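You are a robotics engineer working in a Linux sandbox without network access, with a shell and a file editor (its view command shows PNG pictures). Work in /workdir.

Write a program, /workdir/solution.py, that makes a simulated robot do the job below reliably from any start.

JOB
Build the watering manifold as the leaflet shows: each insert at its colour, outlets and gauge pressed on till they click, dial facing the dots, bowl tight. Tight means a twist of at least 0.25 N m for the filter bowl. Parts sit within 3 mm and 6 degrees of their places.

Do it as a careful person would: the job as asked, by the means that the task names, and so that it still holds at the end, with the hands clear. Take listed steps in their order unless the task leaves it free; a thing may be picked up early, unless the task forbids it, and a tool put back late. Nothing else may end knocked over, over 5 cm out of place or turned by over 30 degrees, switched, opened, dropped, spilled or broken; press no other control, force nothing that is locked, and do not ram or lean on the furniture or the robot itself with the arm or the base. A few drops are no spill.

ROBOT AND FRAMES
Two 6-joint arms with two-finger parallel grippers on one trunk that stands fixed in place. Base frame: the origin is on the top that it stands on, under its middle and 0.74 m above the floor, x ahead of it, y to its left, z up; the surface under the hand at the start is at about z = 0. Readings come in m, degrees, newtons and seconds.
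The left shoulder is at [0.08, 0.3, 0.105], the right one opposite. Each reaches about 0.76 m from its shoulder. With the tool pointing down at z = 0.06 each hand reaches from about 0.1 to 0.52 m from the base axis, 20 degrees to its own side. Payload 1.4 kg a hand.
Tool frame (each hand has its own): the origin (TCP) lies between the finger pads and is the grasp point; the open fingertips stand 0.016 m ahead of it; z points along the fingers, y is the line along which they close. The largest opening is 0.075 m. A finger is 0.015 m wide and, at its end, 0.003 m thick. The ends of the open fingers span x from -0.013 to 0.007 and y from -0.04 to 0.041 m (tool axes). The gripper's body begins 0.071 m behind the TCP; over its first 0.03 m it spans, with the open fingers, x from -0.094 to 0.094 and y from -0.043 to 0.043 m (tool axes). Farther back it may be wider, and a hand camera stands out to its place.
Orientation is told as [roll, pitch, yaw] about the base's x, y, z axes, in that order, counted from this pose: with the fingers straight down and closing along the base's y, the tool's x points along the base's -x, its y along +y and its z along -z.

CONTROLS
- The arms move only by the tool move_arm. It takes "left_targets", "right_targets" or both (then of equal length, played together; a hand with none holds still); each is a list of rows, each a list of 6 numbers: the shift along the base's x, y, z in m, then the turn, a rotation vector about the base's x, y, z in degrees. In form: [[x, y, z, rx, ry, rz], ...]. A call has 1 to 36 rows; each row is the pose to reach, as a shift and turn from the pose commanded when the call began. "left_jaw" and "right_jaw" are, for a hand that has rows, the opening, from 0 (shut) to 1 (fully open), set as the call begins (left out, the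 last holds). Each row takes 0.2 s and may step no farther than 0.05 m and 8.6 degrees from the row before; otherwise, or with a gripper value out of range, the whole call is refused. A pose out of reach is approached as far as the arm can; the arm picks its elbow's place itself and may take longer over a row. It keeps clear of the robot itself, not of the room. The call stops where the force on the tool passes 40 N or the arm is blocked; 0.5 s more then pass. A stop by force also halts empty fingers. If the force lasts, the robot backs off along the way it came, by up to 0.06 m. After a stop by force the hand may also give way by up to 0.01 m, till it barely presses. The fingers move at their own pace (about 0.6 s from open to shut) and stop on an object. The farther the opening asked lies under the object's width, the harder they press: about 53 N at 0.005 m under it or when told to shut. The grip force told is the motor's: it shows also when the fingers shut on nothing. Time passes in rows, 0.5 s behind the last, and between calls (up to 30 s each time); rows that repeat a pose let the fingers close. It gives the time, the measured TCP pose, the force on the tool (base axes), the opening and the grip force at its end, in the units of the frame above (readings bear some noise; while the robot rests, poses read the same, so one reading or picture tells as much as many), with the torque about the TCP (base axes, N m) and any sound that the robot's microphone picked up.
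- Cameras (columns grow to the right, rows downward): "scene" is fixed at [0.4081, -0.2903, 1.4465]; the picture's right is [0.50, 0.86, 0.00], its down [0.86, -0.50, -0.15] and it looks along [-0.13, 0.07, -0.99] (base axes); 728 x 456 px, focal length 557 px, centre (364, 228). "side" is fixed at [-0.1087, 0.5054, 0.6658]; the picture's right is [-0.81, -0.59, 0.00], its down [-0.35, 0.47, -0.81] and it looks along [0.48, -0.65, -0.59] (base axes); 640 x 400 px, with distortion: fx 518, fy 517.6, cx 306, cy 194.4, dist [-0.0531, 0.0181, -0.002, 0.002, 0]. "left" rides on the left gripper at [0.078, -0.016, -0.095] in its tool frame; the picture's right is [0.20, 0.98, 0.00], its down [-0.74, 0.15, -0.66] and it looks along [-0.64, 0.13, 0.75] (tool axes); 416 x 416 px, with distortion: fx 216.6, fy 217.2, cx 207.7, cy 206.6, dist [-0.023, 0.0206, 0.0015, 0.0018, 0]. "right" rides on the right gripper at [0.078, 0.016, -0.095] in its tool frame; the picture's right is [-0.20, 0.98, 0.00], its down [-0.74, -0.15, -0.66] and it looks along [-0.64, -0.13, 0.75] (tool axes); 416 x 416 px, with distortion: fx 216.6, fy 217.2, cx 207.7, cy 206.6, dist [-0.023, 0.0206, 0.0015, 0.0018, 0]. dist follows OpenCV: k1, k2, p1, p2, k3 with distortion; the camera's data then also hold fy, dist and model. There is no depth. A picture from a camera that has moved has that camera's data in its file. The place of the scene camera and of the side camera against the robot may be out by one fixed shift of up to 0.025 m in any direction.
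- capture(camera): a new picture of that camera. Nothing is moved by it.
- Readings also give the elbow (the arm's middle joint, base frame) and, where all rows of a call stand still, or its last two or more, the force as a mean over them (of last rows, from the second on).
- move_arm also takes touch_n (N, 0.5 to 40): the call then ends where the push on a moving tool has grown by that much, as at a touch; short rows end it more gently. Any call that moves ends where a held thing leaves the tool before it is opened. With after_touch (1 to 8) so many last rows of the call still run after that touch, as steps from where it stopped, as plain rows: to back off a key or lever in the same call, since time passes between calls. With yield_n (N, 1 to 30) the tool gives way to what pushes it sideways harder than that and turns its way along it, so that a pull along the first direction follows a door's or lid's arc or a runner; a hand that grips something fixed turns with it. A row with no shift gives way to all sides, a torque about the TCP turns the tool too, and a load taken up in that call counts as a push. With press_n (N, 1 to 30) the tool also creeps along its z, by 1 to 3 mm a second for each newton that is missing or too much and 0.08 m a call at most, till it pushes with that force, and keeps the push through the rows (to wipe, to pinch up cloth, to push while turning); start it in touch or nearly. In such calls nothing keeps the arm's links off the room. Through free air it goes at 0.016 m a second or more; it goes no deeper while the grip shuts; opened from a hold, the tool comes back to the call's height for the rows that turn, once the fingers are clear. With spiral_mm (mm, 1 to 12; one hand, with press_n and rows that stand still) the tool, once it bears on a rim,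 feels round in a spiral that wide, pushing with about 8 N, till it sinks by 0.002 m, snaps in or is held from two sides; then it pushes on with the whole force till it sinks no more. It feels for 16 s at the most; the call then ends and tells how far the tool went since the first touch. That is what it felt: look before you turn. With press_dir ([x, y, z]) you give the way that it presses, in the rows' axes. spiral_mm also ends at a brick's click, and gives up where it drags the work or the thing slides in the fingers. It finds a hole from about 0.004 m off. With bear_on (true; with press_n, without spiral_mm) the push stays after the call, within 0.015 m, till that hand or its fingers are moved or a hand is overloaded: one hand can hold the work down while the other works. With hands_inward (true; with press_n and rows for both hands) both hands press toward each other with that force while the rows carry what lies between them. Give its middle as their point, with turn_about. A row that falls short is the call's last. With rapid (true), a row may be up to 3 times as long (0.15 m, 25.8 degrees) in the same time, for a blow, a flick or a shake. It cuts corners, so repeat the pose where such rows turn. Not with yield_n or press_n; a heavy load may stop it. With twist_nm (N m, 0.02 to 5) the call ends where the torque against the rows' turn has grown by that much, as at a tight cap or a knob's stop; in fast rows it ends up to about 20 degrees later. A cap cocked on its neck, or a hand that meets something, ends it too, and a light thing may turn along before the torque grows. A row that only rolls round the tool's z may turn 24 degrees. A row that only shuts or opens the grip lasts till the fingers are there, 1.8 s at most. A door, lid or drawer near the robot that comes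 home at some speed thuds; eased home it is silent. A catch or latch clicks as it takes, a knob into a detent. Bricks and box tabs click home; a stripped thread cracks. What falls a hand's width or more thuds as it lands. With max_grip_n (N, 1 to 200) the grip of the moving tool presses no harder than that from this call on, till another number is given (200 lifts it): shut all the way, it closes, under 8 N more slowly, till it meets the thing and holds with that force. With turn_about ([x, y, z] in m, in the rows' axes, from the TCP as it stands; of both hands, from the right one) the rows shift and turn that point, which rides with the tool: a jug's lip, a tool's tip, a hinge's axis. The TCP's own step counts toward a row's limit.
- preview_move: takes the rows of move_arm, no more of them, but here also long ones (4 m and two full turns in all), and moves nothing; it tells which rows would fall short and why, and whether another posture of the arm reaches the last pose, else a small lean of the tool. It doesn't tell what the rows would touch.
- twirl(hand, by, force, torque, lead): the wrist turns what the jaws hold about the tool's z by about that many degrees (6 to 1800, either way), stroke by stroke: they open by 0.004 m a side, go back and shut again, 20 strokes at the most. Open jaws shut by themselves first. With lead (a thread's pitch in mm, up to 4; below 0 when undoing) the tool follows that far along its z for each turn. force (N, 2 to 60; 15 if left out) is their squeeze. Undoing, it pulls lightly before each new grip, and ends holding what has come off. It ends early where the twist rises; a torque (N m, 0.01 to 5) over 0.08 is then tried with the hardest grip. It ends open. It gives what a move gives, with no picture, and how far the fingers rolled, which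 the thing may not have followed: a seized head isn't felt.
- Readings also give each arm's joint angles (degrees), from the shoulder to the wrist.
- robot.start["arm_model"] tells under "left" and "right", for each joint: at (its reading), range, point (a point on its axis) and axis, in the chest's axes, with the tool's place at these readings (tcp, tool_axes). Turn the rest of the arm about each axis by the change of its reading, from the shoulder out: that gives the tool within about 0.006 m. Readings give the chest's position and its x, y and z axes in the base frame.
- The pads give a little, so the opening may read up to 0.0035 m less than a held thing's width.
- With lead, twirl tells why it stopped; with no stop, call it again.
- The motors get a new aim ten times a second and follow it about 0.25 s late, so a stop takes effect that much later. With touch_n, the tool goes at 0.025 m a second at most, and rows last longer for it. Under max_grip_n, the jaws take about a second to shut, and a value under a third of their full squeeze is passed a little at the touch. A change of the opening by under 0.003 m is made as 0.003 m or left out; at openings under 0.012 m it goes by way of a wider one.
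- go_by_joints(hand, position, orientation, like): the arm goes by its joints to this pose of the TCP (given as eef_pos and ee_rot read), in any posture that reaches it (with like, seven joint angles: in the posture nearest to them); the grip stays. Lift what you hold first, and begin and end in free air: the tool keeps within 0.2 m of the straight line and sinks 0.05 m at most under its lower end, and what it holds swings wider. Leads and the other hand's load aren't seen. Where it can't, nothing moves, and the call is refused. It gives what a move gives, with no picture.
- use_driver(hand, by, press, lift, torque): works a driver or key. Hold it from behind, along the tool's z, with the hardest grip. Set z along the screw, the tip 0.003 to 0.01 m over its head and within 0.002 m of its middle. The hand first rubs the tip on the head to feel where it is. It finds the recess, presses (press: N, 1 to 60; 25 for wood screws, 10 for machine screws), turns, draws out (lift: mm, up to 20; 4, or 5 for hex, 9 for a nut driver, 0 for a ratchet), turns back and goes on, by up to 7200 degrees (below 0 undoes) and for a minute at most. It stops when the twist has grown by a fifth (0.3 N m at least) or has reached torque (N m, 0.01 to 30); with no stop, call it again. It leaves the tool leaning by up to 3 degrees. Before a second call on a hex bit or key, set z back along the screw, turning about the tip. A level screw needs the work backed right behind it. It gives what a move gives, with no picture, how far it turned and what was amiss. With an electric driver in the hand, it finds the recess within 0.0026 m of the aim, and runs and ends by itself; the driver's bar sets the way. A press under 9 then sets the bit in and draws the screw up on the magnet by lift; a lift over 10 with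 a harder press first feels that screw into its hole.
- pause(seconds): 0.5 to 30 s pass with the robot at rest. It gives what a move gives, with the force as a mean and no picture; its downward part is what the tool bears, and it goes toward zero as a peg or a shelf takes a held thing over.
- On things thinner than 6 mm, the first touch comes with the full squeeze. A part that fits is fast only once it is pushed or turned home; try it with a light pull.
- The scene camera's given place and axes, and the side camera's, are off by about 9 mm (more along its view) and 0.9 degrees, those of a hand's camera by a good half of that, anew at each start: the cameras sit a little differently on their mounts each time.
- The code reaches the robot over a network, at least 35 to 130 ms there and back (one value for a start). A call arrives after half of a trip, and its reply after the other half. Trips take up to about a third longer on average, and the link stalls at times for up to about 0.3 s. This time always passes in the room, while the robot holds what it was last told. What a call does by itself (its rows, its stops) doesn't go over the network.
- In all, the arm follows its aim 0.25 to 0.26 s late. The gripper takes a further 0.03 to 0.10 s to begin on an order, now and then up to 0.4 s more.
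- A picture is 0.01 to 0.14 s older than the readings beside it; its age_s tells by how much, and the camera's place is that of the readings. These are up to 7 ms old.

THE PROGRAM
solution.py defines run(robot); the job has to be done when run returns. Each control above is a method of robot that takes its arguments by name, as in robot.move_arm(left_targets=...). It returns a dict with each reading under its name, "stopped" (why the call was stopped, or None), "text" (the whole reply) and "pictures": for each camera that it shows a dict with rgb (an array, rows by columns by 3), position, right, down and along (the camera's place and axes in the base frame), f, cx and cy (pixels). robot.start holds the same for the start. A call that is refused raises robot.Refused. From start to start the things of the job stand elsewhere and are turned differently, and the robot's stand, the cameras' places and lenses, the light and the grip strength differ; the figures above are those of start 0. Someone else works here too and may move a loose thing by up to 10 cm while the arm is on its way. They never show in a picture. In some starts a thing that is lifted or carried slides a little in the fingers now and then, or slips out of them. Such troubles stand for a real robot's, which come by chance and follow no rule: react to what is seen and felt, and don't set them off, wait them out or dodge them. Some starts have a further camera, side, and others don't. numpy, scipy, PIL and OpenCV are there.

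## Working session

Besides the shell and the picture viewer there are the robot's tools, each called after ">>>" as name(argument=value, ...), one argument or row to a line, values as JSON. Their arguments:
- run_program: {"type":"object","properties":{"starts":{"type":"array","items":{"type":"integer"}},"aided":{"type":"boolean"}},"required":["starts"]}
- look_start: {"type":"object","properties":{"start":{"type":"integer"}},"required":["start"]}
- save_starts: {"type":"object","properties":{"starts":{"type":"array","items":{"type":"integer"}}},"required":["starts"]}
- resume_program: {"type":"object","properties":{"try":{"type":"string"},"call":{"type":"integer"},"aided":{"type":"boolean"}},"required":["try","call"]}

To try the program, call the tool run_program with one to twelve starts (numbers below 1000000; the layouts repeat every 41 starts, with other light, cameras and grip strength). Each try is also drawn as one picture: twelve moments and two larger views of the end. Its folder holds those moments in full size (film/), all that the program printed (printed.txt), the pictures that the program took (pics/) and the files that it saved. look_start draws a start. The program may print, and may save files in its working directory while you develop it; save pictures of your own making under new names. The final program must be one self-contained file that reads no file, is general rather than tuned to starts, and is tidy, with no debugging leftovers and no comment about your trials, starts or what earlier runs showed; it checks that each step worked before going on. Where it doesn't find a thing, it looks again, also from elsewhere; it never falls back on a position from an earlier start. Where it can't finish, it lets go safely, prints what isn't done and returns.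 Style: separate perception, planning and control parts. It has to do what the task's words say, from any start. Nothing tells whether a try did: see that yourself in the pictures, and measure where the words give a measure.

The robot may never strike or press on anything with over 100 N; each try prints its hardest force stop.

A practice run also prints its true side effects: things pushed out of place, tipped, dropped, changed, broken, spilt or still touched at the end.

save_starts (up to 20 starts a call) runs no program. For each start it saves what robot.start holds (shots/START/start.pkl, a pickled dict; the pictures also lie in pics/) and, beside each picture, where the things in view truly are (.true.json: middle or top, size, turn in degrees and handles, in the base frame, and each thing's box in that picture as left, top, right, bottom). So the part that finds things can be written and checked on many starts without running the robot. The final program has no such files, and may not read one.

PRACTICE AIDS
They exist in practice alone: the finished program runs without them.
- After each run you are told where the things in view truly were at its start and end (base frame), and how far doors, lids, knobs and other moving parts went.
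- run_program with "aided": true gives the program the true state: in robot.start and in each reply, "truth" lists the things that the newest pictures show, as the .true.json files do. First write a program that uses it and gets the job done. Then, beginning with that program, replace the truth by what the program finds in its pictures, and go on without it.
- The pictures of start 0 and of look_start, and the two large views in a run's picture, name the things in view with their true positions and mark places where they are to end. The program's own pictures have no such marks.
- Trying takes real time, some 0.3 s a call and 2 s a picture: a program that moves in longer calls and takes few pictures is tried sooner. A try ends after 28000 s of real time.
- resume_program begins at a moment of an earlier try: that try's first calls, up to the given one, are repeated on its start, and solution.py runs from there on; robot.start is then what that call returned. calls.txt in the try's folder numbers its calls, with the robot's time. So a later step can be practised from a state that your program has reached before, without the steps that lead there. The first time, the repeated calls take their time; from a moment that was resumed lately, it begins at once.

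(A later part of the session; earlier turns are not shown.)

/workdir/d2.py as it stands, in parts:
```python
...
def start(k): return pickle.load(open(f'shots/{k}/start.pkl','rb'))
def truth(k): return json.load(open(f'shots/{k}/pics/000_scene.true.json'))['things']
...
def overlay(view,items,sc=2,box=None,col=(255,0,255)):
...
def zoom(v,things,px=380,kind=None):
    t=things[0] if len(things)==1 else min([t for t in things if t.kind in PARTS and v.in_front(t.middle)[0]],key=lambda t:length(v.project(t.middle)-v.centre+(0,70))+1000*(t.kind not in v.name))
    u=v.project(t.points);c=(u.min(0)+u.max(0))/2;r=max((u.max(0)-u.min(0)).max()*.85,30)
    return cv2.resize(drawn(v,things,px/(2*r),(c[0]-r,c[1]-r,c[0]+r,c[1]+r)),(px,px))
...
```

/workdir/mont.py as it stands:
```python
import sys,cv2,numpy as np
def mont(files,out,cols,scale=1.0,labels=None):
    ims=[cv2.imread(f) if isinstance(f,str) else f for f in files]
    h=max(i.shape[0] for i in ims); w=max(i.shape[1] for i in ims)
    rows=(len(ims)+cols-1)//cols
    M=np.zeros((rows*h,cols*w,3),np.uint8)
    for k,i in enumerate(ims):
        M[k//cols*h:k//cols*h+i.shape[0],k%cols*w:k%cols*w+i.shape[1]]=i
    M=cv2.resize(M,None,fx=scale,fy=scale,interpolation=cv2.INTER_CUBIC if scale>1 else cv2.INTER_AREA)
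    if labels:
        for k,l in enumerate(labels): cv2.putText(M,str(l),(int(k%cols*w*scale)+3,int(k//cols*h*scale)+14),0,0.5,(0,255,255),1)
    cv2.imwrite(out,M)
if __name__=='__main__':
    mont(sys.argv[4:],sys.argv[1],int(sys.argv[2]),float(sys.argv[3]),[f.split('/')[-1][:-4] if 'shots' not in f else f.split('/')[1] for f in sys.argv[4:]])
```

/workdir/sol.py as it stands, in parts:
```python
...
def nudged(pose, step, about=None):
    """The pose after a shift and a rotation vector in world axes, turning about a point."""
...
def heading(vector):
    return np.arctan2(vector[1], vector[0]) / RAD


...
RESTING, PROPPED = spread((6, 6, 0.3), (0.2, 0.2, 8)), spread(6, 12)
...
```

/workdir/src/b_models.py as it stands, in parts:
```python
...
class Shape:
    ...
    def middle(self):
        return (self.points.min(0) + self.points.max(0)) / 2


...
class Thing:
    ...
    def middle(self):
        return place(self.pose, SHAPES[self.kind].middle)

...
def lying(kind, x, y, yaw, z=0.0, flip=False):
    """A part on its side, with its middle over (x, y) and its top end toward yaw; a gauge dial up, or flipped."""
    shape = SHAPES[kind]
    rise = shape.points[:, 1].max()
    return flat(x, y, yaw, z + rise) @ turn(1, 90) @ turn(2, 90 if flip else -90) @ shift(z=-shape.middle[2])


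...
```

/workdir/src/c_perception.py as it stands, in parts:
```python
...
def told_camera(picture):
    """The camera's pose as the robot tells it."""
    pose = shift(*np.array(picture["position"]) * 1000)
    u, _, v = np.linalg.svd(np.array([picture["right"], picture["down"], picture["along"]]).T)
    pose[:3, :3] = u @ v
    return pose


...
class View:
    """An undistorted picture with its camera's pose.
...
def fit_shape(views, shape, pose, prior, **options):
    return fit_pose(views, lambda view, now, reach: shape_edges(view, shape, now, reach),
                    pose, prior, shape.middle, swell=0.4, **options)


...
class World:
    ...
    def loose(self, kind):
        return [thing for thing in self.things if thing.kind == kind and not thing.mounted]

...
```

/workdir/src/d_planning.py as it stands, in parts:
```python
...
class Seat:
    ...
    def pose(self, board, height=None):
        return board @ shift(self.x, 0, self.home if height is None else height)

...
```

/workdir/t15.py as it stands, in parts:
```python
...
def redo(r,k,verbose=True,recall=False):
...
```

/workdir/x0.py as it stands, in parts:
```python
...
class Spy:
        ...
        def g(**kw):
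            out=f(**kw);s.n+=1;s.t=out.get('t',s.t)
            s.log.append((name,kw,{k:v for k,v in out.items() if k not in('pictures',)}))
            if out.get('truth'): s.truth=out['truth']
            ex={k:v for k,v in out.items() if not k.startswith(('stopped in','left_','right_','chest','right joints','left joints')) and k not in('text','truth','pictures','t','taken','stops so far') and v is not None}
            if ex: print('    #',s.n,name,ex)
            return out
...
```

```bash
cd /workdir && cat src/e_control.py src/f_job.py
```

```text
# ======================================================================================
# Control
# ======================================================================================

PLAY = np.array([0.4, 0.5, 0.5, 0.25, 0.3, 0.3])    # how far each joint trails its command
STIFFNESS = np.array([80.0, 80, 80, 10, 10, 10])    # of each joint, N m per radian
BACKLASH = 0.16                                     # of the swing joint, unseen by its reading
ROW_SHIFT, ROW_TURN, CALL_ROWS = 42.0, 7.5, 36


def told_tool(reply, side):
    pose = shift(*np.array(reply[f"{side}_eef_pos"]) * 1000)
    pose[:3, :3] = Rotation.from_euler("xyz", reply[f"{side}_ee_rot"], degrees=True).as_matrix()
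    return pose @ DOWN


class Setback(Exception):
    """A step went wrong, but may be tried again."""


class Arm:
    """One arm with its hand and camera. Poses are true ones, by way of the calibration."""

    def __init__(self, robot, side):
        self.robot, self.side = robot, side
        self.read, self.slack = None, 0.0
        self.note(robot.start)
        self.aim = self.read
        picture = robot.start["pictures"][side]
        self.calibration = Calibration(side, inverse(told_tool(robot.start, side)) @ told_camera(picture))
        mount = find_camera_mount([picture], self.calibration.mount, self.opening)
        if mount is not None:
            self.calibration.set_mount(mount)
        self.waiting = self.joints
        self.clicks = 0
        self.reluctance = 0.0       # added to the cost of each transfer that this arm makes

    def note(self, reply):
        read = solve_joints(self.side, told_tool(reply, self.side))
        if np.isnan(read).any():
            swing, shoulder, _, elbow, wrist, bend, roll = reply[f"{self.side}_joint angles"]
            sign = 1 if self.side == "right" else -1
            read = np.array([sign * swing, shoulder, elbow, wrist, sign * (bend - 90), sign * roll])
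        if self.read is not None:
            self.slack = np.clip(self.slack - (read[0] - self.read[0]), -BACKLASH, BACKLASH)
        self.read, self.reply = read, reply
        self.opening = reply[f"{self.side}_opening"] * 1000
        self.force = np.array(reply[f"{self.side}_contact_force"])
        return reply

    @property
    def joints(self):
        return self.read + (self.slack, 0, 0, 0, 0, 0)

    @property
    def tool(self):
        return self.calibration.tool(self.joints)

    def joints_for(self, tool):
        return self.calibration.readings_for(tool)

    def effects(self, point):
        """For each joint: how a degree of it shifts a point of the tool and turns the tool."""
        tool = self.tool
        return np.array([gap(tool, self.calibration.tool(self.joints + 0.1 * step), point) * 10 for step in np.eye(6)])

    def send(self, rows, jaw=None, **options):
        """Plays rows of shifts (mm) and turns, counted from the commanded pose."""
        arguments = {f"{self.side}_targets": (np.array(rows, float) * (0.001, 0.001, 0.001, 1, 1, 1)).tolist()}
        if jaw is not None:
            arguments[f"{self.side}_jaw"] = float(np.clip(jaw / FULL_OPENING, 0, 1))
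        reply = self.note(self.robot.move_arm(**arguments, **options))
        self.clicks += any(sound in str(reply.get("heard")) for sound in ("snap", "click"))
        if reply["stopped"] or any("out of reach" in key for key in reply):
            self.aim = self.read
            raise Setback(f"the {self.side} arm was stopped: {reply['stopped'] or 'out of reach'}")

    def play(self, aims, **options):
        """Commands the joints through the aims."""
        aims = np.clip(aims, JOINT_LOW - 1, JOINT_HIGH + 1)
        poses = [forward(self.side, aim) for aim in self.paced([self.aim, *aims])]
        while len(poses) > 1:
            self.send([gap(poses[0], pose) for pose in poses[1:CALL_ROWS + 1]], **options)
            poses = poses[CALL_ROWS:]
        self.aim = aims[-1]

    def follow(self, path, **options):
        """Runs the joints through the path, leading each by its play."""
        trend = np.tanh(np.diff([self.joints, *path], axis=0) / 0.15)
        self.play(path + PLAY * trend, **options)
        self.aim = self.aim + np.clip(0.3 * np.abs(trend[-1]) * (self.joints - path[-1]), -0.2, 0.2)

    def paced(self, aims):
        """The aims, with as many in between as the limits of a row ask for."""
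        paced = [aims[0]]
        for start, end in zip(aims, aims[1:]):
            for count in itertools.count(1):
                steps = np.linspace(start, end, count + 1)
                poses = [forward(self.side, step) for step in steps]
                gaps = np.array([gap(a, b) for a, b in zip(poses, poses[1:])])
                if length(gaps[:, :3]).max() < ROW_SHIFT and length(gaps[:, 3:]).max() < ROW_TURN:
                    break
            paced += list(steps[1:])
        return paced

    def line(self, goal, step=15.0, **options):
        """Moves the tool straight to the goal."""
        start = self.tool
        way = gap(start, goal)
        count = int(max(length(way[:3]) / step, length(way[3:]) / 6)) + 1
        path = [self.joints_for(nudged(start, way * k / count)) for k in range(1, count + 1)]
        if joint_margin(np.array(path)).min() < -2:
            raise Setback(f"the {self.side} arm doesn't reach that far")
        self.follow(path, **options)

    def settle(self, goal, within=0.7, point=(0, 0, 0), tries=6):
        """Corrects the pose until a point of the tool is within so many mm of its goal."""
        weights = np.array([1, 1, 0.4, 0.7, 0.7, 0.4])
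        for _ in range(tries):
            tool = self.tool
            miss = gap(tool, goal, point) * weights
            if length(miss) < within:
                break
            effect = self.effects(point) * weights
            self.follow([self.joints + np.linalg.solve(effect @ effect.T + 0.2 * np.eye(6), effect @ miss)])

    def grip(self, opening, force=200):
        self.send([np.zeros(6)], opening, max_grip_n=force)

    def push(self, force, point):
        """Bears straight down on a point of the tool, leading each joint by what its share of the force bends it."""
        torques = -force * self.effects(point)[:, 2] / 1000 / RAD
        aim = self.read + torques / STIFFNESS / RAD + PLAY * np.tanh(torques / 0.1)
        self.play(np.linspace(self.aim, aim, 4)[1:])

    def twist(self, angle, pitch, torque):
        reply = self.note(self.robot.twirl(hand=self.side, by=angle, force=25, torque=torque, lead=pitch))
        self.aim = self.read
        return reply

    def come_to_rest(self):
        for _ in range(8):
            before = self.tool
            self.note(self.robot.pause(seconds=0.5))
            if length(gap(before, self.tool)) < 0.5:
                break

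    def look(self):
        self.come_to_rest()
        picture = self.robot.capture(camera=self.side)["pictures"][self.side]
        view = View(picture, self.tool @ self.calibration.mount)
        view.picture = picture  #DBG
        hide_gripper(view, self.tool, self.opening)
        return view


# ======================================================================================
# The job
# ======================================================================================

GRIP_FORCE = {"screen": 15, "bowl": 30}
CLICKING = ("outlet", "gauge")
THREAD_PITCH, BOWL_TORQUE = 3.0, 0.5


@dataclass
class Load:
    """A part in a hand, with the hold that it had when it was last known for sure."""
    arm: Arm
    kind: str
    grasp: Grasp
    anchor: np.ndarray

    @property
    def part(self):
        return Thing(self.kind, self.arm.tool @ self.grasp.hold)

    @property
    def is_gripped(self):
        return -3.5 < self.arm.opening - self.grasp.width < 4


class Job:
    def __init__(self, robot):
        self.robot = robot
        self.arms = [Arm(robot, "right"), Arm(robot, "left")]
        self.arms[1].reluctance = 2.5
        self.world = None
        self.load = None
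        self.begun = None           # the part that is on its way to the seat, while it is put down
        self.astray = False         # whether a part has gone to a place that isn't known

    # ----- Getting about. -----

    def room(self, arm, without=None):
        return room_for(arm, self.arms, self.world, without)

    def hand(self, arm):
        """Points of the hand and of what it holds, with wide margins while the arm isn't calibrated."""
        opening = round(arm.opening)
        points, margins = hand_points(arm.side, opening, opening)
        if self.load is not None and self.load.arm is arm:
            held = place(self.load.grasp.hold, SHAPES[self.load.kind].points[::4])
            points, margins = np.vstack([points, held]), np.r_[margins, np.ones(len(held))]
        return points, margins + (30 if len(arm.calibration.sightings) < 4 else 0)

    def travel(self, arm, goal):
        """Takes the arm to a posture, once the other one is out of the way."""
        for other in self.arms:
            if other is not arm and length(other.joints - other.waiting) > 5:
                self.park(other)
        path = plan_route(arm, self.room(arm), goal, self.hand(arm))
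        if path is None:
            raise Setback("there is no free way")
        arm.follow([path[0], *path[:-1], *path[-2:]])

    def park(self, arm, swings=None):
        for swing in swings or ((-55, -20, 20) if arm.side == "right" else (20, 0, -20)):
            path = plan_route(arm, self.room(arm), folded(swing), self.hand(arm))
            if path is not None:
                arm.follow(path)
                arm.waiting = arm.joints
                return
        raise Setback(f"the {arm.side} arm can't be drawn back")

    # ----- Seeing. -----

    def hide_robot(self, view, arms):
        hide_robot(view, {arm.side: arm.joints + arm.calibration.error(arm.joints) for arm in arms}, 20)

    def survey(self):
        """Takes in the scene camera's picture, with the board as its landmark."""
        picture = self.robot.capture(camera="scene")["pictures"]["scene"]
        view = View(picture, told_camera(picture))
        seen = find_board(view).pose
        if self.world is None:
            self.world = World(flat(*seen[:2, 3], heading(seen[:, 0])))
        view.pose = self.world.board @ inverse(seen) @ view.pose
        self.hide_robot(view, self.arms)
        view.picture = picture  #DBG
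        self.world.survey(view)
        self.astray = False
        shot(view, self.world.things, "survey")  #DBG

    def calibrate(self, arm):
        """Learns how the arm truly stands, from several views of the board."""
        calibration, leading = arm.calibration, arm is self.arms[0]
        for _ in range(3):
            for posture in calibration_views(arm, self.room(arm), self.world.board, self.hand(arm)):
                self.travel(arm, posture)
                view, board = arm.look(), self.world.board
                pivot = view.on_plane([view.centre - (0, 60)], 30)[0]
                doubt = np.interp(len(calibration.sightings), (0, 1, 4), (70, 25, 10))
                fit = sight_board(view, board, pivot, doubt)
                trace("calibrate", posture.round(), fit and (fit.support, fit.share, gap(board, fit.pose, place(inverse(board), pivot))))  #DBG
                if fit is not None:
                    calibration.add(arm.joints, view, fit, place(inverse(board), pivot))
                    self.world.move(calibration.solve(board, leading) @ inverse(board))
            if len(calibration.sightings) >= 6:
                return
        raise Setback(f"the {arm.side} hand's camera doesn't find the board")

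    def look_at(self, arm, point, **options):
        """A close picture of the point."""
        if not arm.calibration.sightings:
            self.calibrate(arm)
        for posture in itertools.islice(viewpoints(arm, self.room(arm), point, self.hand(arm), **options), 1):
            self.travel(arm, posture)
            view = arm.look()
            self.hide_robot(view, [other for other in self.arms if other is not arm])
            return view
        raise Setback("there is no place to look from")

    def choose(self, seat):
        """The loose part for the seat that is easiest to bring there, and the arm for it."""
        for swings in (None, (35, 0)):
            if self.astray or not self.world.loose(seat.kind):
                self.park(self.arms[0], swings)
                self.park(self.arms[1])
                self.survey()
        parts = self.world.loose(seat.kind)
        options = []
        for part in [self.begun] if self.begun in parts else parts:
            transfer = plan_part(part, seat, self.arms, self.world)
            nearest = min(self.arms, key=lambda arm: length(part.middle - ARM_BASE[arm.side]))
            options.append((transfer.cost, part, transfer.arm) if transfer else (np.inf, part, nearest))
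        if not options:
            raise Setback("it isn't seen anywhere")
        return min(options, key=lambda option: option[0])[1:]

    def inspect(self, arm, part):
        """Looks at a part and its neighbours from near by."""
        view = self.look_at(arm, part.middle, slant=35 * (part.kind == "bowl" and not 45 < lean(part.pose) < 135))
        known = list(self.world.things)
        self.world.observe(view, part.middle, 170)
        shot(view, self.world.things, "inspect_" + part.kind)  #DBG
        seen = [thing for thing in self.world.loose(part.kind) if thing not in known]
        self.world.forget(part)
        if not seen:
            self.astray = True
            raise Setback("it isn't where it was seen")
        return min(seen, key=lambda thing: length(thing.middle - part.middle))

    def check_load(self):
        """Measures how the part sits in the hand; gives the picture."""
        load = self.load
        arm, view = load.arm, load.arm.look()
        if not load.is_gripped:
            raise Setback("it has slipped")
        open_mask, view.open = view.open, np.ones_like(view.open)
        fit = sight_load(view, load.kind, arm.tool, load.anchor)
        hold = inverse(arm.tool) @ fit.pose
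        slide = gap(load.anchor, hold, SHAPES[load.kind].middle)
        trace("load", slide, fit.support, fit.share, arm.opening)  #DBG
        shot(view, [Thing(load.kind, fit.pose)], "load")  #DBG
        if fit.share > 0.35:
            load.grasp.hold = hold
            if length(slide * (1, 1, 1, 0.5, 0.5, 0.5)) > 4:
                load.anchor = hold
        view.open = open_mask
        view.hide(load.part.points, 3)
        return view

    def sight_seat(self, view, seat, board):
        """The board as a picture near the seat shows it."""
        for thing in self.world.things:
            if thing.mounted:
                for piece in thing.shape.pieces:
                    view.hide(place(thing.pose, piece.points), 2)
        fit = sight_board(view, board, place(board, (seat.x, 0, 50)), 2.5)
        trace("sight", fit and (fit.support, fit.share, gap(board, fit.pose, (seat.x, 0, 50))))  #DBG
        return fit.pose if fit else board

    def verify(self, arm, seat, part):
        """Measures where a part that was let go sits on the board. True if it is home."""
        view = arm.look()
        outline = view.open.copy()
        view.hide(part.points, 3)
        board = self.sight_seat(view, seat, self.world.board)
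        view.open, part.sunk = outline, seat.kind in (*COLOURS, "gauge", "screen")
        starts = [np.r_[0, 0, z, 0, 0, 0] for z in (-4, 4, 8, 12)]
        fit = refit(view, part.shape, seat.pose(board), spread((0.5, 0.5, 6), (2, 2, 10)), starts)
        miss = gap(seat.pose(np.eye(4)), inverse(board) @ fit.pose)
        trace("verify", seat.name, miss, fit.support, fit.share, truth_near(fit.pose))  #DBG
        shot(view, [Thing(part.kind, fit.pose, part.sunk)], "verify")  #DBG
        part.pose = self.world.board @ inverse(board) @ fit.pose
        if fit.share < 0.35:
            self.world.forget(part)
            self.astray = True
            raise Setback("it isn't seen in its place")
        return abs(miss[2]) < 2.5

    # ----- Handling. -----

    def pick(self, part, transfer):
        """Closes the hand on a part."""
        arm, grasp = transfer.arm, transfer.grasp
        if not arm.calibration.sightings:
            self.calibrate(arm)
        arm.grip(grasp.opening + 20)
        self.travel(arm, arm.joints_for(shift(z=25) @ transfer.pick))
        view = arm.look()
        starts = [np.r_[x, y, 0, 0, 0, 0] for x in (-5, 0, 5) for y in (-5, 0, 5)]
        fit = refit(view, part.shape, part.pose, spread((3, 3, 1.2), (0.7, 0.7, 4)), starts)
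        trace("pregrasp", gap(part.pose, fit.pose, part.shape.middle), fit.support, fit.share)  #DBG
        shot(view, [Thing(part.kind, fit.pose, part.sunk)], "pregrasp")  #DBG
        if fit.share < 0.35 or fit.support < 20:
            raise Setback("it isn't where it was seen")
        goal = fit.pose @ inverse(part.pose) @ transfer.pick
        part.pose = fit.pose
        arm.line(shift(z=16) @ goal, jaw=grasp.opening)
        arm.settle(shift(z=16) @ goal, 1.2, (0, 0, 10), 3)
        arm.line(goal, 8)
        arm.settle(goal, 1.0, (0, 0, 10), 3)
        miss = gap(goal, arm.tool)  #DBG
        hold = between_fingers(inverse(arm.tool) @ goal @ grasp.hold, grasp.hold)
        arm.grip(0, GRIP_FORCE.get(part.kind, 200))
        trace("gripped", arm.opening, miss, arm.force)  #DBG
        load = Load(arm, part.kind, Grasp(hold, grasp.width, grasp.opening), hold)
        if not load.is_gripped:
            arm.grip(grasp.opening)
            raise Setback("the fingers didn't get hold of it")
        self.world.forget(part)
        self.load = load

    def release(self):
        """Opens the hand and lifts it off the part, which is given back."""
        arm, part = self.load.arm, self.load.part
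        arm.grip(self.load.grasp.opening)
        self.load, self.begun = None, part
        self.world.things.append(part)
        arm.line(shift(z=25) @ arm.tool)
        return part

    def set_down(self, pose):
        """Lowers the part to the pose and lets go."""
        self.check_load()
        arm, hold = self.load.arm, self.load.grasp.hold
        point = place(hold, SHAPES[self.load.kind].middle)
        arm.line(shift(z=6) @ pose @ inverse(hold))
        arm.settle(shift(z=6) @ pose @ inverse(hold), 1.2, point, 2)
        arm.line(shift(z=-1.5) @ pose @ inverse(hold), 3)
        trace("set down", gap(pose, self.load.part.pose), arm.force)  #DBG
        self.release().pose = pose

    def over_seat(self, seat, board, spin, height):
        """The tool's pose for the part at this height. A peg comes to its hole along the camera's line of
        sight, since a picture tells well what is in line, but not so well how far off it is."""
        hold = self.load.grasp.hold
        tool = seat.pose(board, height) @ turn(2, spin) @ inverse(hold)
        if seat.kind in (*COLOURS, "gauge", "screen"):
            sight = tool[:3, :3] @ (hold - self.load.arm.calibration.mount)[:3, 3]
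            slope = sight[:2] / max(-sight[2], length(sight[:2]))
            tool[:2, 3] -= slope * np.clip(height - seat.clear, -1.5, 4)
        return tool

    def enter(self, seat, spin):
        """Brings the part over its seat by eye and lowers it in. Gives the board as the hand sees it."""
        arm, board = self.load.arm, self.world.board
        for rise, tries in ((8, 0), (3, 4), (3, 4)):
            board = self.sight_seat(self.check_load(), seat, board)
            goal = self.over_seat(seat, board, spin, seat.clear + rise)
            if length(gap(arm.tool, goal)[:3]) > 3:
                arm.line(goal)
            arm.settle(goal, 0.7, self.load.grasp.hold[:3, 3], tries)
        trace("aligned", gap(goal, arm.tool, self.load.grasp.hold[:3, 3]))  #DBG
        heights = [*np.arange(seat.clear + 1, seat.entered - 1, -2.0), seat.entered - 1]
        arm.follow([arm.joints_for(self.over_seat(seat, board, spin, height)) for height in heights])
        trace("lowered", self.off_seat(seat, board), arm.force)  #DBG
        return board

    def off_seat(self, seat, board):
        """How far the foot of the part in the hand is from home, along the board's axes."""
        return place(inverse(seat.pose(board)), self.load.part.pose[:3, 3])

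    def press_home(self, seat, board):
        """Pushes harder step by step, till the part is home or has plainly missed. True if it went home."""
        arm = self.load.arm
        foot, clicks, home = self.load.grasp.hold[:3, 3], arm.clicks, False
        for force in (5, 10, 16, 22, 28, 34):
            arm.push(force, foot)
            miss = self.off_seat(seat, board)
            trace("push", force, miss, lean(self.load.part.pose), arm.force)  #DBG
            home = arm.clicks > clicks if seat.kind in CLICKING else force > 20 and miss[2] < 2
            if home or length(miss[:2]) > 5 or (force > 15 and miss[2] > seat.clear - seat.home - 2):
                break
        arm.push(0, foot)
        return home

    def screw_down(self, seat, board):
        raise KeyboardInterrupt

    def fasten(self, seat, board):
        """Makes the part in the hand fast in its seat and lets go of it. True if it is home."""
        arm, fast = self.load.arm, True
        if seat.kind == "bowl":
            fast = self.screw_down(seat, board)
        elif seat.kind in (*COLOURS, *CLICKING):
            fast = self.press_home(seat, board)
        if self.load is not None and seat.kind != "ring":
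            board = self.sight_seat(self.check_load(), seat, board)
            trace("fastened", fast, self.off_seat(seat, board))  #DBG
            if self.off_seat(seat, board)[2] > min(seat.clear - 3, seat.entered + 4) - seat.home:
                raise Setback("it doesn't go in")
        part = self.release()
        part.mounted = self.verify(arm, seat, part) and (fast or seat.kind in COLOURS)
        if part.mounted:
            part.pose = seat.pose(self.world.board)
        return part.mounted

    def deliver(self, seat):
        """Takes the part in the hand one transfer further. True once it is fast in its seat."""
        load = self.load
        transfer = plan_part(load.part, seat, self.arms, self.world, (load.arm, load.grasp))
        if transfer is None:
            raise Setback("there is no place for it")
        trace("deliver", transfer.cost, transfer.chain)  #DBG
        pose = transfer.put @ load.grasp.hold
        self.travel(load.arm, load.arm.joints_for(shift(z=transfer.station.rise) @ transfer.put))
        if transfer.station.seat is None:
            self.set_down(pose)
            return False
        return self.fasten(seat, self.enter(seat, heading((inverse(self.world.board) @ pose)[:, 0])))

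    def advance(self, seat):
        """Makes one transfer toward filling the seat. True once it is filled."""
        if self.load is None:
            part, arm = self.choose(seat)
            seated = seat.holds(self.world.board, part.pose)
            if not seated:
                part = self.inspect(arm, part)
            transfer = plan_part(part, seat, self.arms, self.world)
            if transfer is None:
                raise Setback("the hand can't get at it")
            trace("fetch", part.middle, lean(part.pose), transfer.cost, transfer.chain, transfer.grasp.hold[:3, 3], transfer.grasp.opening)  #DBG
            self.pick(part, transfer)
            if seated and transfer.station.seat is not None:
                return self.fasten(seat, self.world.board)
            transfer.arm.line(shift(z=25) @ transfer.arm.tool, 6)
            self.check_load()
        return self.deliver(seat)

    def recover(self):
        """Gets the hands clear after a setback, and finds out whether the part is still held."""
        for arm in self.arms:
            if length(arm.joints - arm.waiting) > 5:
                try:
                    arm.follow([raised(arm, arm.joints, self.hand(arm), min(arm.tool[2, 3] + 15, 150))])
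                except Setback:
                    continue
        if self.load is not None and self.load.arm.opening < 2:
            self.load, self.astray = None, True

    def fill(self, seat):
        for _ in range(8):
            try:
                if self.advance(seat):
                    return True
            except Setback as setback:
                trace("SETBACK", setback)  #DBG
                self.recover()
        return False

    def prepare(self):
        self.survey()
        self.park(self.arms[1])
        self.calibrate(self.arms[0])
        self.park(self.arms[0])
        self.survey()


def run(robot):
    job = Job(robot)
    job.prepare()
    for seat in leaflet_steps():
        job.fill(seat)
```

```bash
cd /workdir && cat build.py ed.py o.sh x0.py x3.py x9.py d2.py m.py t15.py t10.py t8.py
```

```text
import glob,sys,os
def source(final=False):
    s=''.join(open(f).read() for f in sorted(glob.glob('/workdir/src/*.py')))
    if final: s=''.join(l for l in s.splitlines(True) if not l.rstrip().endswith('#DBG'))
    return s.replace('#MAT\n',open('/workdir/materials.txt').read())
HOOKS='''
def trace(*a): pass
def shot(*a): pass
def truth_near(*a): pass
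'''
if __name__=='__main__':
    open('/workdir/sol.py','w').write(source()+HOOKS)
    if len(sys.argv)>1:
        open('/workdir/solution.py','w').write(source(True) if sys.argv[1]=='final' else "import sys\nsys.path.insert(0,'/workdir')\nfrom d2 import *\n"+''.join(open('/workdir/'+f).read() for f in sys.argv[1:]))
def sub(f,a,b,n=1):
    f='/workdir/src/'+{'a':'a_geometry','b':'b_models','c':'c_perception','d':'d_planning','e':'e_control','f':'f_job'}[f]+'.py'
    s=open(f).read();assert a in s,(f,a);assert n==0 or s.count(a)==1,('ambiguous',a);open(f,'w').write(s.replace(a,b))
def between(f,a,z,b):
    "replace from the start of a up to (not including) z"
    f='/workdir/src/'+{'a':'a_geometry','b':'b_models','c':'c_perception','d':'d_planning','e':'e_control','f':'f_job'}[f]+'.py'
    s=open(f).read();assert s.count(a)==1,(f,a,s.count(a));i=s.index(a);j=s.index(z,i) if z else len(s);open(f,'w').write(s[:i]+b+s[j:])
#!/bin/bash
# o.sh run start [from-call] [to-call] : compact log ; V=1 for all lines
f=$(ls -d runs/$(printf %03d $1)_start$2)/out.txt
awk -v a=${3:-0} -v b=${4:-99999} '{split($1,x,"/"); if ($1 ~ /^[0-9]+\//) n=x[1]+0; if (n>=a && n<=b) print}' $f | { if [ -z "$V" ]; then grep -v -e calibrate -e refine -e ' sight ' -e ' load ' -e ribs -e '^saved' -e "^\[(" -e aligned -e 'push [15]0\? ' ; else cat; fi; } | sed -e 's/  */ /g' -e 's/\[ /[/g' -e 's/ \]/]/g' -e 's/-0\. /0 /g' -e 's/\. / /g'| cut -c1-${W:-170}
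import sys,pickle,os,time,sol,copy
np.set_printoptions(precision=1,suppress=True,linewidth=190)
class Spy:
    def __init__(s,r): s.r=r;s.start=r.start;s.Refused=r.Refused;s.log=[];s.n=0;s.t=0;s.truth=r.start.get('truth')
    def __getattr__(s,name):
        f=getattr(s.r,name)
        def g(**kw):
            out=f(**kw);s.n+=1;s.t=out.get('t',s.t)
            s.log.append((name,kw,{k:v for k,v in out.items() if k not in('pictures',)}))
            if out.get('truth'): s.truth=out['truth']
            ex={k:v for k,v in out.items() if not k.startswith(('stopped in','left_','right_','chest','right joints','left joints')) and k not in('text','truth','pictures','t','taken','stops so far') and v is not None}
            if ex: print('    #',s.n,name,ex)
            return out
        return g
PIC=[0];SPY=[None]
def tidy(a):
    if isinstance(a,(tuple,list)): return '('+' '.join(map(tidy,a))+')'
    return '%.3g'%a if isinstance(a,float) else str(a)
def trace(*a): print('%d/%.0fs'%(SPY[0].n,SPY[0].t),*map(tidy,a))
def shot(v,things,tag):
    PIC[0]+=1;name='p%03d_%s'%(PIC[0],tag)
    cv2.imwrite(name+'.jpg',overlay(v,[(t.shape,t.pose) for t in things if v.in_front(t.points).all()],1.5 if v.size[0]<500 else 1.3))
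    pickle.dump((v.picture,v.pose,things,SPY[0].truth,SPY[0].n),open(name+'.pkl','wb'))
def truth_near(pose):
    return [(t['name'].split()[-1],np.array(t['centre'])*1000,t['tilt'],t['yaw']) for t in SPY[0].truth or [] if length(np.array(t['centre'][:2])*1000-pose[:2,3]-(12,-1))<30]
sol.truth_near=truth_near;sol.trace=trace;sol.shot=shot
def save(job,tag):
    state=dict(world=copy.copy(job.world),arms=[{k:v for k,v in a.__dict__.items() if k not in('robot','reply')} for a in job.arms],n=SPY[0].n,load=job.load and (job.arms.index(job.load.arm),job.load.kind,job.load.grasp,job.load.anchor))
    pickle.dump(state,open('state_%s.pkl'%tag,'wb'));print('saved',tag,SPY[0].n)
def restore(robot,path):
    S=pickle.load(open('/workdir/runs/'+path,'rb'));job=Job.__new__(Job);job.begun=None;job.astray=False;job.robot=robot;job.world=S['world'];job.arms=[]
    for d in S['arms']: a=Arm.__new__(Arm);a.clicks=0;a.__dict__.update(d);a.robot=robot;a.reply={};job.arms.append(a)
    job.load=S['load'] and Load(job.arms[S['load'][0]],*S['load'][1:]);SPY[0].n=S['n'];return job
def run(robot):
    sys.stdout=open('out.txt','w',1);robot=SPY[0]=Spy(robot)
    try: main(robot)
    except Exception:
        import traceback;print(traceback.format_exc())
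    print('END',robot.n,robot.t,time.process_time());pickle.dump(robot.log,open('calls.pkl','wb'))
def main(robot):
    job=Job(robot);job.prepare();save(job,'prep')
    print([(t.kind,t.middle.round().tolist()) for t in job.world.things])
    for i in(0,2,5,7,10,11,13,12):
        seat=leaflet_steps()[i];trace('=====',seat.name)
        try: ok=job.fill(seat)
        except KeyboardInterrupt: pass
        save(job,str(i))
def bowl(robot):
    robot.capture(camera='right');return [(t['centre'][2]*1000,t['yaw'],t['tilt']) for t in robot.truth if 'bowl' in t['name']]
def main(robot):
    job=restore(robot,'023_start8/state_12.pkl');arm=job.arms[0];arm.note(robot.pause(seconds=.5));seat=leaflet_steps()[12];board=job.world.board
    hold=inverse(shift(z=48)@DOWN@shift(5,0,0));job.load=None
    tool=lambda spin,h:seat.pose(board,h)@turn(2,spin)@inverse(hold)
    spins=np.arange(360,-360,-6.);Q=arm.joints_for(np.array([tool(s,55) for s in spins]));ok=(joint_margin(Q)>3)
    now=heading((inverse(board)@arm.tool@hold)[:,0]);k=np.abs(spins-now).argmin();a=b=k
    while ok[a-1]:a-=1
    while ok[b+1]:b+=1
    room=job.room(arm);print(spins[a],spins[b],now,[(int(Q[i,5]),int(clearances(arm,room,Q[i],hand_points('right',49,62))[1].min())) for i in range(a,b,4)])
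    hi,lo=spins[a],spins[b];h=57.5
    def go(s0,s1,h0,h1,step=7,**o):
        n=int(abs(s1-s0)/step)+1;arm.follow([arm.joints_for(tool(s,z)) for s,z in zip(np.linspace(s0,s1,n+1)[1:],np.linspace(h0,h1,n+1)[1:])],**o)
    def state(s): return 'lag',wrap(heading((inverse(board)@arm.tool@hold)[:,0])-s),'T',tuple(arm.reply['right_ft_torque']),arm.force,arm.opening,bowl(robot)
    for stroke in range(6):
        arm.grip(64);go(now,hi,h,h);arm.settle(tool(hi,h),.8);arm.grip(0,10);now=hi;trace('stroke',stroke,*state(now))
        while now>lo+1:
            nxt=max(now-50,lo);h1=h-4*(now-nxt)/360;go(now,nxt,h-1,h1-1);now,h=nxt,h1;trace(now,*state(now))
        z=bowl(robot)[0][0]
        if stroke and z>last-1.2: break
        last=z
    arm.grip(64);go(now,hi,h,h);arm.settle(tool(hi,h),.8);arm.grip(0,200);now=hi
    for k in range(30):
        go(now,now-1.5,h,h);now-=1.5;trace(now,*state(now))
    arm.grip(64)
import pickle,json,time,cv2,numpy as np
from sol import *
from mont import mont
np.set_printoptions(precision=2,suppress=True,linewidth=170)
def gam(im,g=.7): return (255*(np.clip(im,0,255)/255.)**g).astype(np.uint8)
def start(k): return pickle.load(open(f'shots/{k}/start.pkl','rb'))
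def truth(k): return json.load(open(f'shots/{k}/pics/000_scene.true.json'))['things']
KIND={'barbed outlet':'outlet','filter screen':'screen','seal ring':'ring','filter bowl':'bowl','pressure gauge':'gauge','insert strip':'strip','tool case':'case','ring rest':'rest','coiled garden hose':'hose',**{c+' flow insert':c for c in COLOURS}}
def overlay(view,items,sc=2,box=None,col=(255,0,255)):
    x0,y0,x1,y1=box or (0,0,*view.size)
    src=gam(view.rgb[...,::-1]*(.75+.25*view.open[...,None]))
    im=cv2.warpAffine(src,np.array([[sc,0,-x0*sc+(sc-1)/2],[0,sc,-y0*sc+(sc-1)/2]],float),(int((x1-x0)*sc),int((y1-y0)*sc)),flags=cv2.INTER_CUBIC)
    for shape,pose in items:
        for p in visible_pieces(shape,pose,view.eye):
            u=(view.project(place(pose,p.points))-[x0,y0]+.5)*sc-.5
            h=cv2.convexHull(np.clip(u,-3000,3000).astype(np.float32))[:,0];h=np.vstack([h,h[:1]])
            run=np.r_[0,np.cumsum(length(np.diff(h,axis=0)))];s=np.arange(0,min(run[-1],8000),5)
            for a,b in zip(np.interp(s,run,h[:,0]),np.interp(s,run,h[:,1])):
                if 0<=a<im.shape[1]-1 and 0<=b<im.shape[0]-1: im[int(round(b)),int(round(a))]=col
    return im
def crop(view,shape,pose,px=240,items=(),minr=14):
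    u=view.project(place(pose,shape.points));c=(u.min(0)+u.max(0))/2;r=max((u.max(0)-u.min(0)).max()*.75,minr)
    im=overlay(view,[(shape,pose),*items],px/(2*r),(c[0]-r,c[1]-r,c[0]+r,c[1]+r));return cv2.resize(im,(px,px))
def caps(run,cam=None):
    L=pickle.load(open(f'runs/{run}/log.pkl','rb'))
    return [(t[2],r['pictures'][t[1]]) for t,r in L if t[0]=='cap' and cam in(None,t[1])]
def told(r,side):
    P=shift(*np.array(r[side+'_eef_pos'])*1000);P[:3,:3]=Rotation.from_euler('xyz',r[side+'_ee_rot'],degrees=True).as_matrix();return P@DOWN
def resting(kind,x,y,yaw,how,z=0):
    S=SHAPES[kind]
    if how=='up': return flat(x,y,yaw,z)
    r=np.abs(S.points[:,1]).max()
    return flat(x,y,yaw,r)@turn(1,90)@turn(2,how if not isinstance(how,str) else 0)@shift(z=-S.middle[2])
def plot(x,y,t,sc=60,w=300,h=200,line=False,c=None):
    im=np.full((h,w,3),255,np.uint8);x0,x1=np.min(x),np.max(x)+1e-9
    for k in(-1,0,1):cv2.line(im,(0,int(h/2-k*sc)),(w,int(h/2-k*sc)),(180,180,180))
    for yy,col in zip(np.atleast_2d(y),[(200,0,0),(0,0,220),(0,150,0)]):
        P=np.c_[10+(w-20)*(np.array(x)-x0)/(x1-x0),h/2-sc*np.array(yy)].astype(np.int32)
        for p in P: cv2.circle(im,tuple(map(int,p)),2,col,-1)
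        if line: cv2.polylines(im,[P],False,col)
    cv2.putText(im,t+' %.1f..%.1f'%(x0,x1),(3,12),0,.4,(0,0,0));cv2.rectangle(im,(0,0),(w-1,h-1),(0,0,0));return im
def robot_hide(v,S,margin=5):
    for side in('left','right'):
        q=solve_joints(side,told_tool(S,side));hide_arm(v,side,q,margin)
import glob
def rundir(r): return glob.glob('/workdir/runs/%03d_start%s'%(int(str(r).split(':')[0]),(str(r).split(':')+['*'])[1]))[0]
def loadshot(r,k):
    f=glob.glob(rundir(r)+'/p%03d_*.pkl'%int(k))[0];p,pose,things,tr,n=pickle.load(open(f,'rb'));v=View(p,pose);v.name=f.split('/')[-1][:-4];v.n=n;v.truth=tr;return v,things
def drawn(v,things,sc,box=None):
    im=overlay(v,[],sc,box);x0,y0=box[:2] if box else(0,0);o=im.copy()
    for t in things:
        if not v.in_front(t.points).all(): continue
        for p in visible_pieces(t.shape,t.pose,v.eye):
            u=(v.project(place(t.pose,p.points))-[x0,y0]+.5)*sc-.5
            cv2.polylines(o,[(cv2.convexHull(np.clip(u,-3000,3000).astype(np.float32))*16).astype(np.int32)],True,(255,0,255),1,cv2.LINE_AA,4)
    return cv2.addWeighted(im,.5,o,.5,0)
def zoom(v,things,px=380,kind=None):
    t=things[0] if len(things)==1 else min([t for t in things if t.kind in PARTS and v.in_front(t.middle)[0]],key=lambda t:length(v.project(t.middle)-v.centre+(0,70))+1000*(t.kind not in v.name))
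    u=v.project(t.points);c=(u.min(0)+u.max(0))/2;r=max((u.max(0)-u.min(0)).max()*.85,30)
    return cv2.resize(drawn(v,things,px/(2*r),(c[0]-r,c[1]-r,c[0]+r,c[1]+r)),(px,px))
def offline(path):
    import copy
    S=pickle.load(open('/workdir/runs/'+path,'rb'));job=Job.__new__(Job);job.robot=None;job.world=S['world'];job.arms=[]
    for d in S['arms']: a=Arm.__new__(Arm);a.__dict__.update(d);a.robot=None;a.reply={};job.arms.append(a)
    job.load=S['load'] and Load(job.arms[S['load'][0]],*S['load'][1:]);return job
# m.py run[:start] k k kf ...   (suffix f = full frame)
import sys
from d2 import *
ims=[];names=[];n=len(sys.argv)-2;cols=min(n,4 if n<=12 else 6);px=390 if n<=12 else 260
if n<=2: px=640
for k in sys.argv[2:]:
    v,th=loadshot(sys.argv[1],k.rstrip('f'));ims.append(drawn(v,th,px/v.size[1]) if k[-1]=='f' else zoom(v,th,px));names.append(v.name)
mont(ims,'v/a.png',cols,1,names)
# re-run observe on saved inspect shots (world = the saved things, as a stand-in)
from d2 import *
import sol,sys
LOG=[];sol.trace=lambda *a:LOG.append(' '.join('%.3g'%x if isinstance(x,float) else str(x) for x in a))
def redo(r,k,verbose=True,recall=False):
    v,th=loadshot(r,k);kind=v.name.split('_')[-1]
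    mount=nudged(np.eye(4),np.zeros(6));L=pickle.load(open(rundir(r)+'/calls.pkl','rb'))
    job=offline(rundir(r).split('/')[-1]+'/state_prep.pkl');arm=job.arms[0]
    hide_gripper(v,v.pose@inverse(arm.calibration.mount),L[v.n-2][2]['right_opening']*1000)
    w=World(th[0].pose);w.things=[t for t in th if recall or t.kind!=kind or t.mounted]
    for t in w.things: t.__dict__.setdefault('share',0)
    c=v.on_plane([v.centre+(6,-78)],18)[0];LOG.clear();t0=time.time();w.observe(v,c,170)
    if verbose: print(r,v.name,'%.1fs'%(time.time()-t0));[print(l) for l in LOG if kind in l or (kind,l.split()[0]) in(('gauge','dial'),('bowl','ribs'))]
    print('   ->',[(t.middle.round(),round(lean(t.pose)),t.pose[2,1].round(1),round(t.share,2)) for t in w.loose(kind)],[(np.array(t['centre'])*1000,t['tilt']) for t in v.truth if KIND.get(t['name'])==kind and length(np.array(t['centre'])[:2]*1000-c[:2])<80])
    return v,w
if __name__=='__main__':
    for a in sys.argv[1:]: redo(*a.split('/'))
# planner feasibility on truth-corrected worlds
from d2 import *
import sys
W=pickle.load(open('worlds.pkl','rb'))
class FArm:
    def __init__(s,side):
        s.side=side;s.calibration=Calibration(side,np.eye(4));s.reluctance=0 if side=='right' else 2.5;s.joints=s.waiting=folded(-30 if side=='right' else 0)
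    def joints_for(s,T): return s.calibration.readings_for(T)
def one(k):
    w=W[k];arms=[FArm('right'),FArm('left')];out=[];t0=time.time()
    for seat in leaflet_steps():
        parts=w.loose(seat.kind)
        if parts:
            plans=[(plan_part(p,seat,arms,w),p) for p in parts[:1]];tr,p=min(plans,key=lambda x:x[0].cost if x[0] else 999)
            if tr is None or tr.cost>7 or len(tr.chain)>1: out.append('%s:%s'%(seat.kind,'NONE@%s'%p.middle.round() if tr is None else '%.0f '%tr.cost+'>'.join('%s%d%s'%(a,t,'_' if l>45 else '') for a,t,l in tr.chain)))
            w.things.remove(p)
        w.things.append(Thing(seat.kind,seat.pose(w.board),mounted=True))
    print(k,'%.0fs'%(time.time()-t0),' | '.join(out),flush=True)
if __name__=='__main__':
    from multiprocessing import Pool
    Pool(2).map(one,list(map(int,sys.argv[1:])) or range(41),1)
from d2 import *
import os,sys
def scene_world(k,cam='scene'):
    S=start(k);p=S['pictures'][cam];v=View(p,told_camera(p));b=find_board(v).pose;board=flat(*b[:2,3],heading(b[:,0]));v.pose=board@inverse(b)@v.pose
    hide_robot(v,{s:solve_joints(s,told_tool(S,s)) for s in('left','right')},20)
    w=World(board);w.survey(v);return v,w
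def one(k):
        t0=time.time();v,w=scene_world(k);known=w.things;T=[t for t in truth(k) if KIND.get(t['name']) in PARTS];P=[t for t in known if t.kind in PARTS]
        off=np.median([t.middle-np.array(u['centre'])*1000 for t in P for u in T if KIND[u['name']]==t.kind and t.kind!='outlet'],0);off[2]=0;msg='';used=set()
        for u in T:
            c=np.array(u['centre'])*1000+off;m=[t for t in P if t.kind==KIND[u['name']] and length((t.middle-c)[:2])<22]
            if not m: msg+=' -'+KIND[u['name']];continue
            t=m[0];used.add(t)
            if abs(t.middle[2]-c[2])>4 or abs(lean(t.pose)-u['tilt'])>20: msg+=' ~%s(%d/%d)'%(t.kind,lean(t.pose),u['tilt'])
        for t in P:
            if t not in used: msg+=' FALSE %s'%(t.kind)
        print(k,'%.1fs'%(time.time()-t0),*['no '+x for x in('leaflet','case','hose','strip','holder') if x not in[t.kind for t in known]],msg,flush=True)
        cv2.imwrite(f'v/s{k}.png',overlay(v,[(t.shape,t.pose) for t in known],1.1,col=(255,0,255)));return w
if __name__=='__main__':
    from multiprocessing import Pool
    pickle.dump(Pool(2).map(one,range(41),1),open('worlds.pkl','wb'))
```

View /workdir/start0/pics/000_scene.png

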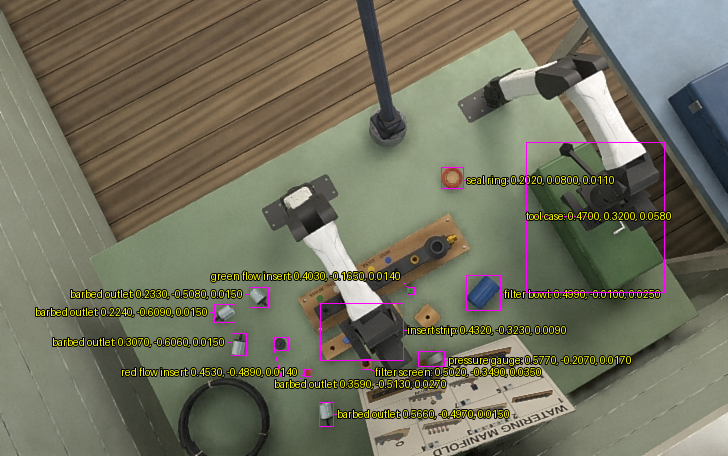

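```bash
cd /workdir && python3 build.py && python3 - <<'E'
from d2 import *
for k in range(41):
    for t in truth(k):
        if 'gauge' in t['name'] and 'holder' not in t['name'] and abs(t['tilt']-90)>0.5 and t['tilt']>0.5 or k in(1,7,8,9) and 'pressure' in t['name']: print(k,t['name'],t['centre'],t['tilt'],t['yaw'],t.get('size'))
E
ls runs/023_start*/p*inspect_gauge.pkl; for f in runs/023_start*/p*inspect_gauge.pkl; do r=$(echo $f|sed 's/runs.0*\([0-9]*\)_start\([0-9]*\).p0*\([0-9]*\)_.*/\1:\2\/\3/'); python3 t15.py $r; done 2>&1 | cut -c1-200
```

```text
0 pressure gauge [0.577, -0.207, 0.017] 67 86.0 [0.044, 0.02, 0.067]
1 pressure gauge [0.491, -0.108, 0.01] 90 5.0 [0.044, 0.02, 0.067]
7 pressure gauge [0.536, -0.214, 0.01] 90 -70.0 [0.044, 0.02, 0.067]
8 pressure gauge [0.393, -0.267, 0.034] 0 43.0 [0.044, 0.02, 0.067]
9 pressure gauge [0.353, -0.207, 0.034] 0 -41.0 [0.044, 0.02, 0.067]
13 pressure gauge [0.397, -0.186, 0.019] 101 -148.0 [0.044, 0.02, 0.067]
23 pressure gauge [0.406, -0.034, 0.016] 100 -63.0 [0.044, 0.02, 0.067]
runs/023_start1/p092_inspect_gauge.pkl
runs/023_start1/p096_inspect_gauge.pkl
runs/023_start7/p125_inspect_gauge.pkl
runs/023_start7/p127_inspect_gauge.pkl
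runs/023_start7/p131_inspect_gauge.pkl
runs/023_start8/p050_inspect_gauge.pkl
runs/023_start9/p120_inspect_gauge.pkl
23:1 p092_inspect_gauge 0.7s
   dial 0.998 0.07481284
   refine gauge [ 478.41 -103.61   10.2 ] lean 90 90 False 174 0.737
   -> [(array([ 478., -104.,   10.]), 90, np.float64(-1.0), 0.74)] [(array([ 491., -108.,   10.]), 90)]
23:1 p096_inspect_gauge 1.2s
   dial -0.638 0.004248836
   refine gauge [  88.54 -376.76   33.45] lean 0 0 False 32 0.232
   dial 0.986 0.06823278
   refine gauge [ 188.62 -416.65   10.2 ] lean 90 90 False 98 0.424
   dial -0.638 0.004248836
   refine gauge [  88.54 -376.76   33.45] lean 0 0 False 32 0.232
   dial 0.986 0.068124175
   refine gauge [ 188.62 -416.65   10.2 ] lean 90 84 False 139 0.602
   -> [(array([ 189., -417.,   10.]), 84, np.float64(-1.0), 0.6)] [(array([ 202., -419.,   10.]), 90)]
23:7 p125_inspect_gauge 1.2s
   dial -0.999 0.0035735136
   refine gauge [ 523.38 -210.      9.8 ] lean 90 100 False 89 0.788
   refine gauge [ 511.16 -211.2    33.45] lean 0 0 False 13 0.151
   -> [(array([ 526., -211.,    0.]), 100, np.float64(1.0), 0.79)] [(array([ 536., -214.,   10.]), 90)]
23:7 p127_inspect_gauge 1.5s
   dial -0.995 0.0025492795
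   refine gauge [ 523.75 -210.15    9.8 ] lean 90 100 False 92 0.821
   -> [(array([ 525., -210.,    1.]), 100, np.float64(1.0), 0.82)] [(array([ 536., -214.,   10.]), 90)]
23:7 p131_inspect_gauge 1.3s
   -> [] [(array([ 342., -120.,   80.]), 0)]
23:8 p050_inspect_gauge 1.3s
   refine gauge [ 376.12 -262.24   33.45] lean 0 0 False 48 0.632
   dial -0.993 0.027364485
   refine gauge [ 366.31 -248.54    9.8 ] lean 90 90 False 23 0.149
   dial -0.993 0.027496973
   refine gauge [ 363.18 -251.97   21.8 ] lean 90 90 False 19 0.119
   refine gauge [ 368.41 -265.66   45.45] lean 0 0 False 20 0.244
   -> [(array([ 373., -265.,   33.]), 0, np.float64(-0.0), 0.63)] [(array([ 393., -267.,   34.]), 0)]
23:9 p120_inspect_gauge 1.0s
   refine gauge [ 356.65 -208.95   33.45] lean 0 0 False 75 0.789
   dial -0.995 0.042771097
   refine gauge [ 343.29 -201.57    9.8 ] lean 90 90 False 24 0.12
   dial -0.994 0.047383547
   refine gauge [ 337.38 -215.57   21.8 ] lean 90 90 False 20 0.0943
   -> [(array([ 355., -208.,   33.]), 0, np.float64(0.0), 0.79)] [(array([ 353., -207.,   34.]), 0)]
```

```bash
cd /workdir && python3 - <<'E'
from t15 import *
ims=[]
for r,k in(('23:1',92),('23:1',96),('23:7',125)):
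    v,w=redo(r,k,False);g=w.loose('gauge')[0]
    p=nudged(g.pose,np.zeros(6));lv=lying('gauge',*g.middle[:2],heading(g.pose[:3,2]),0,g.pose[2,1]>0)
    f=fit_shape([v],g.shape,lv,RESTING,reaches=(4,3,2,2));print(f.share,f.support)
    ims+=[zoom(v,[Thing('gauge',f.pose)],420)]
for k in(0,13,23):
    S=start(k);p=S['pictures']['scene'];t=[t for t in truth(k) if t['name']=='pressure gauge'][0];b=t['box'];c=np.array([b[0]+b[2],b[1]+b[3]])/2
    ims.append(cv2.resize(overlay(View(p,told_camera(p)),[],5,(c[0]-42,c[1]-42,c[0]+42,c[1]+42)),(420,420)))
mont(ims,'v/a.png',3,1)
E
```

```text
   -> [(array([ 478., -104.,   10.]), 90, np.float64(-1.0), 0.74)] [(array([ 491., -108.,   10.]), 90)]
0.7245762711864406 171.0
   -> [(array([ 189., -417.,   10.]), 84, np.float64(-1.0), 0.6)] [(array([ 202., -419.,   10.]), 90)]
0.4329004329004329 100.0
   -> [(array([ 526., -211.,    0.]), 100, np.float64(1.0), 0.79)] [(array([ 536., -214.,   10.]), 90)]
0.4782608695652174 55.0
```

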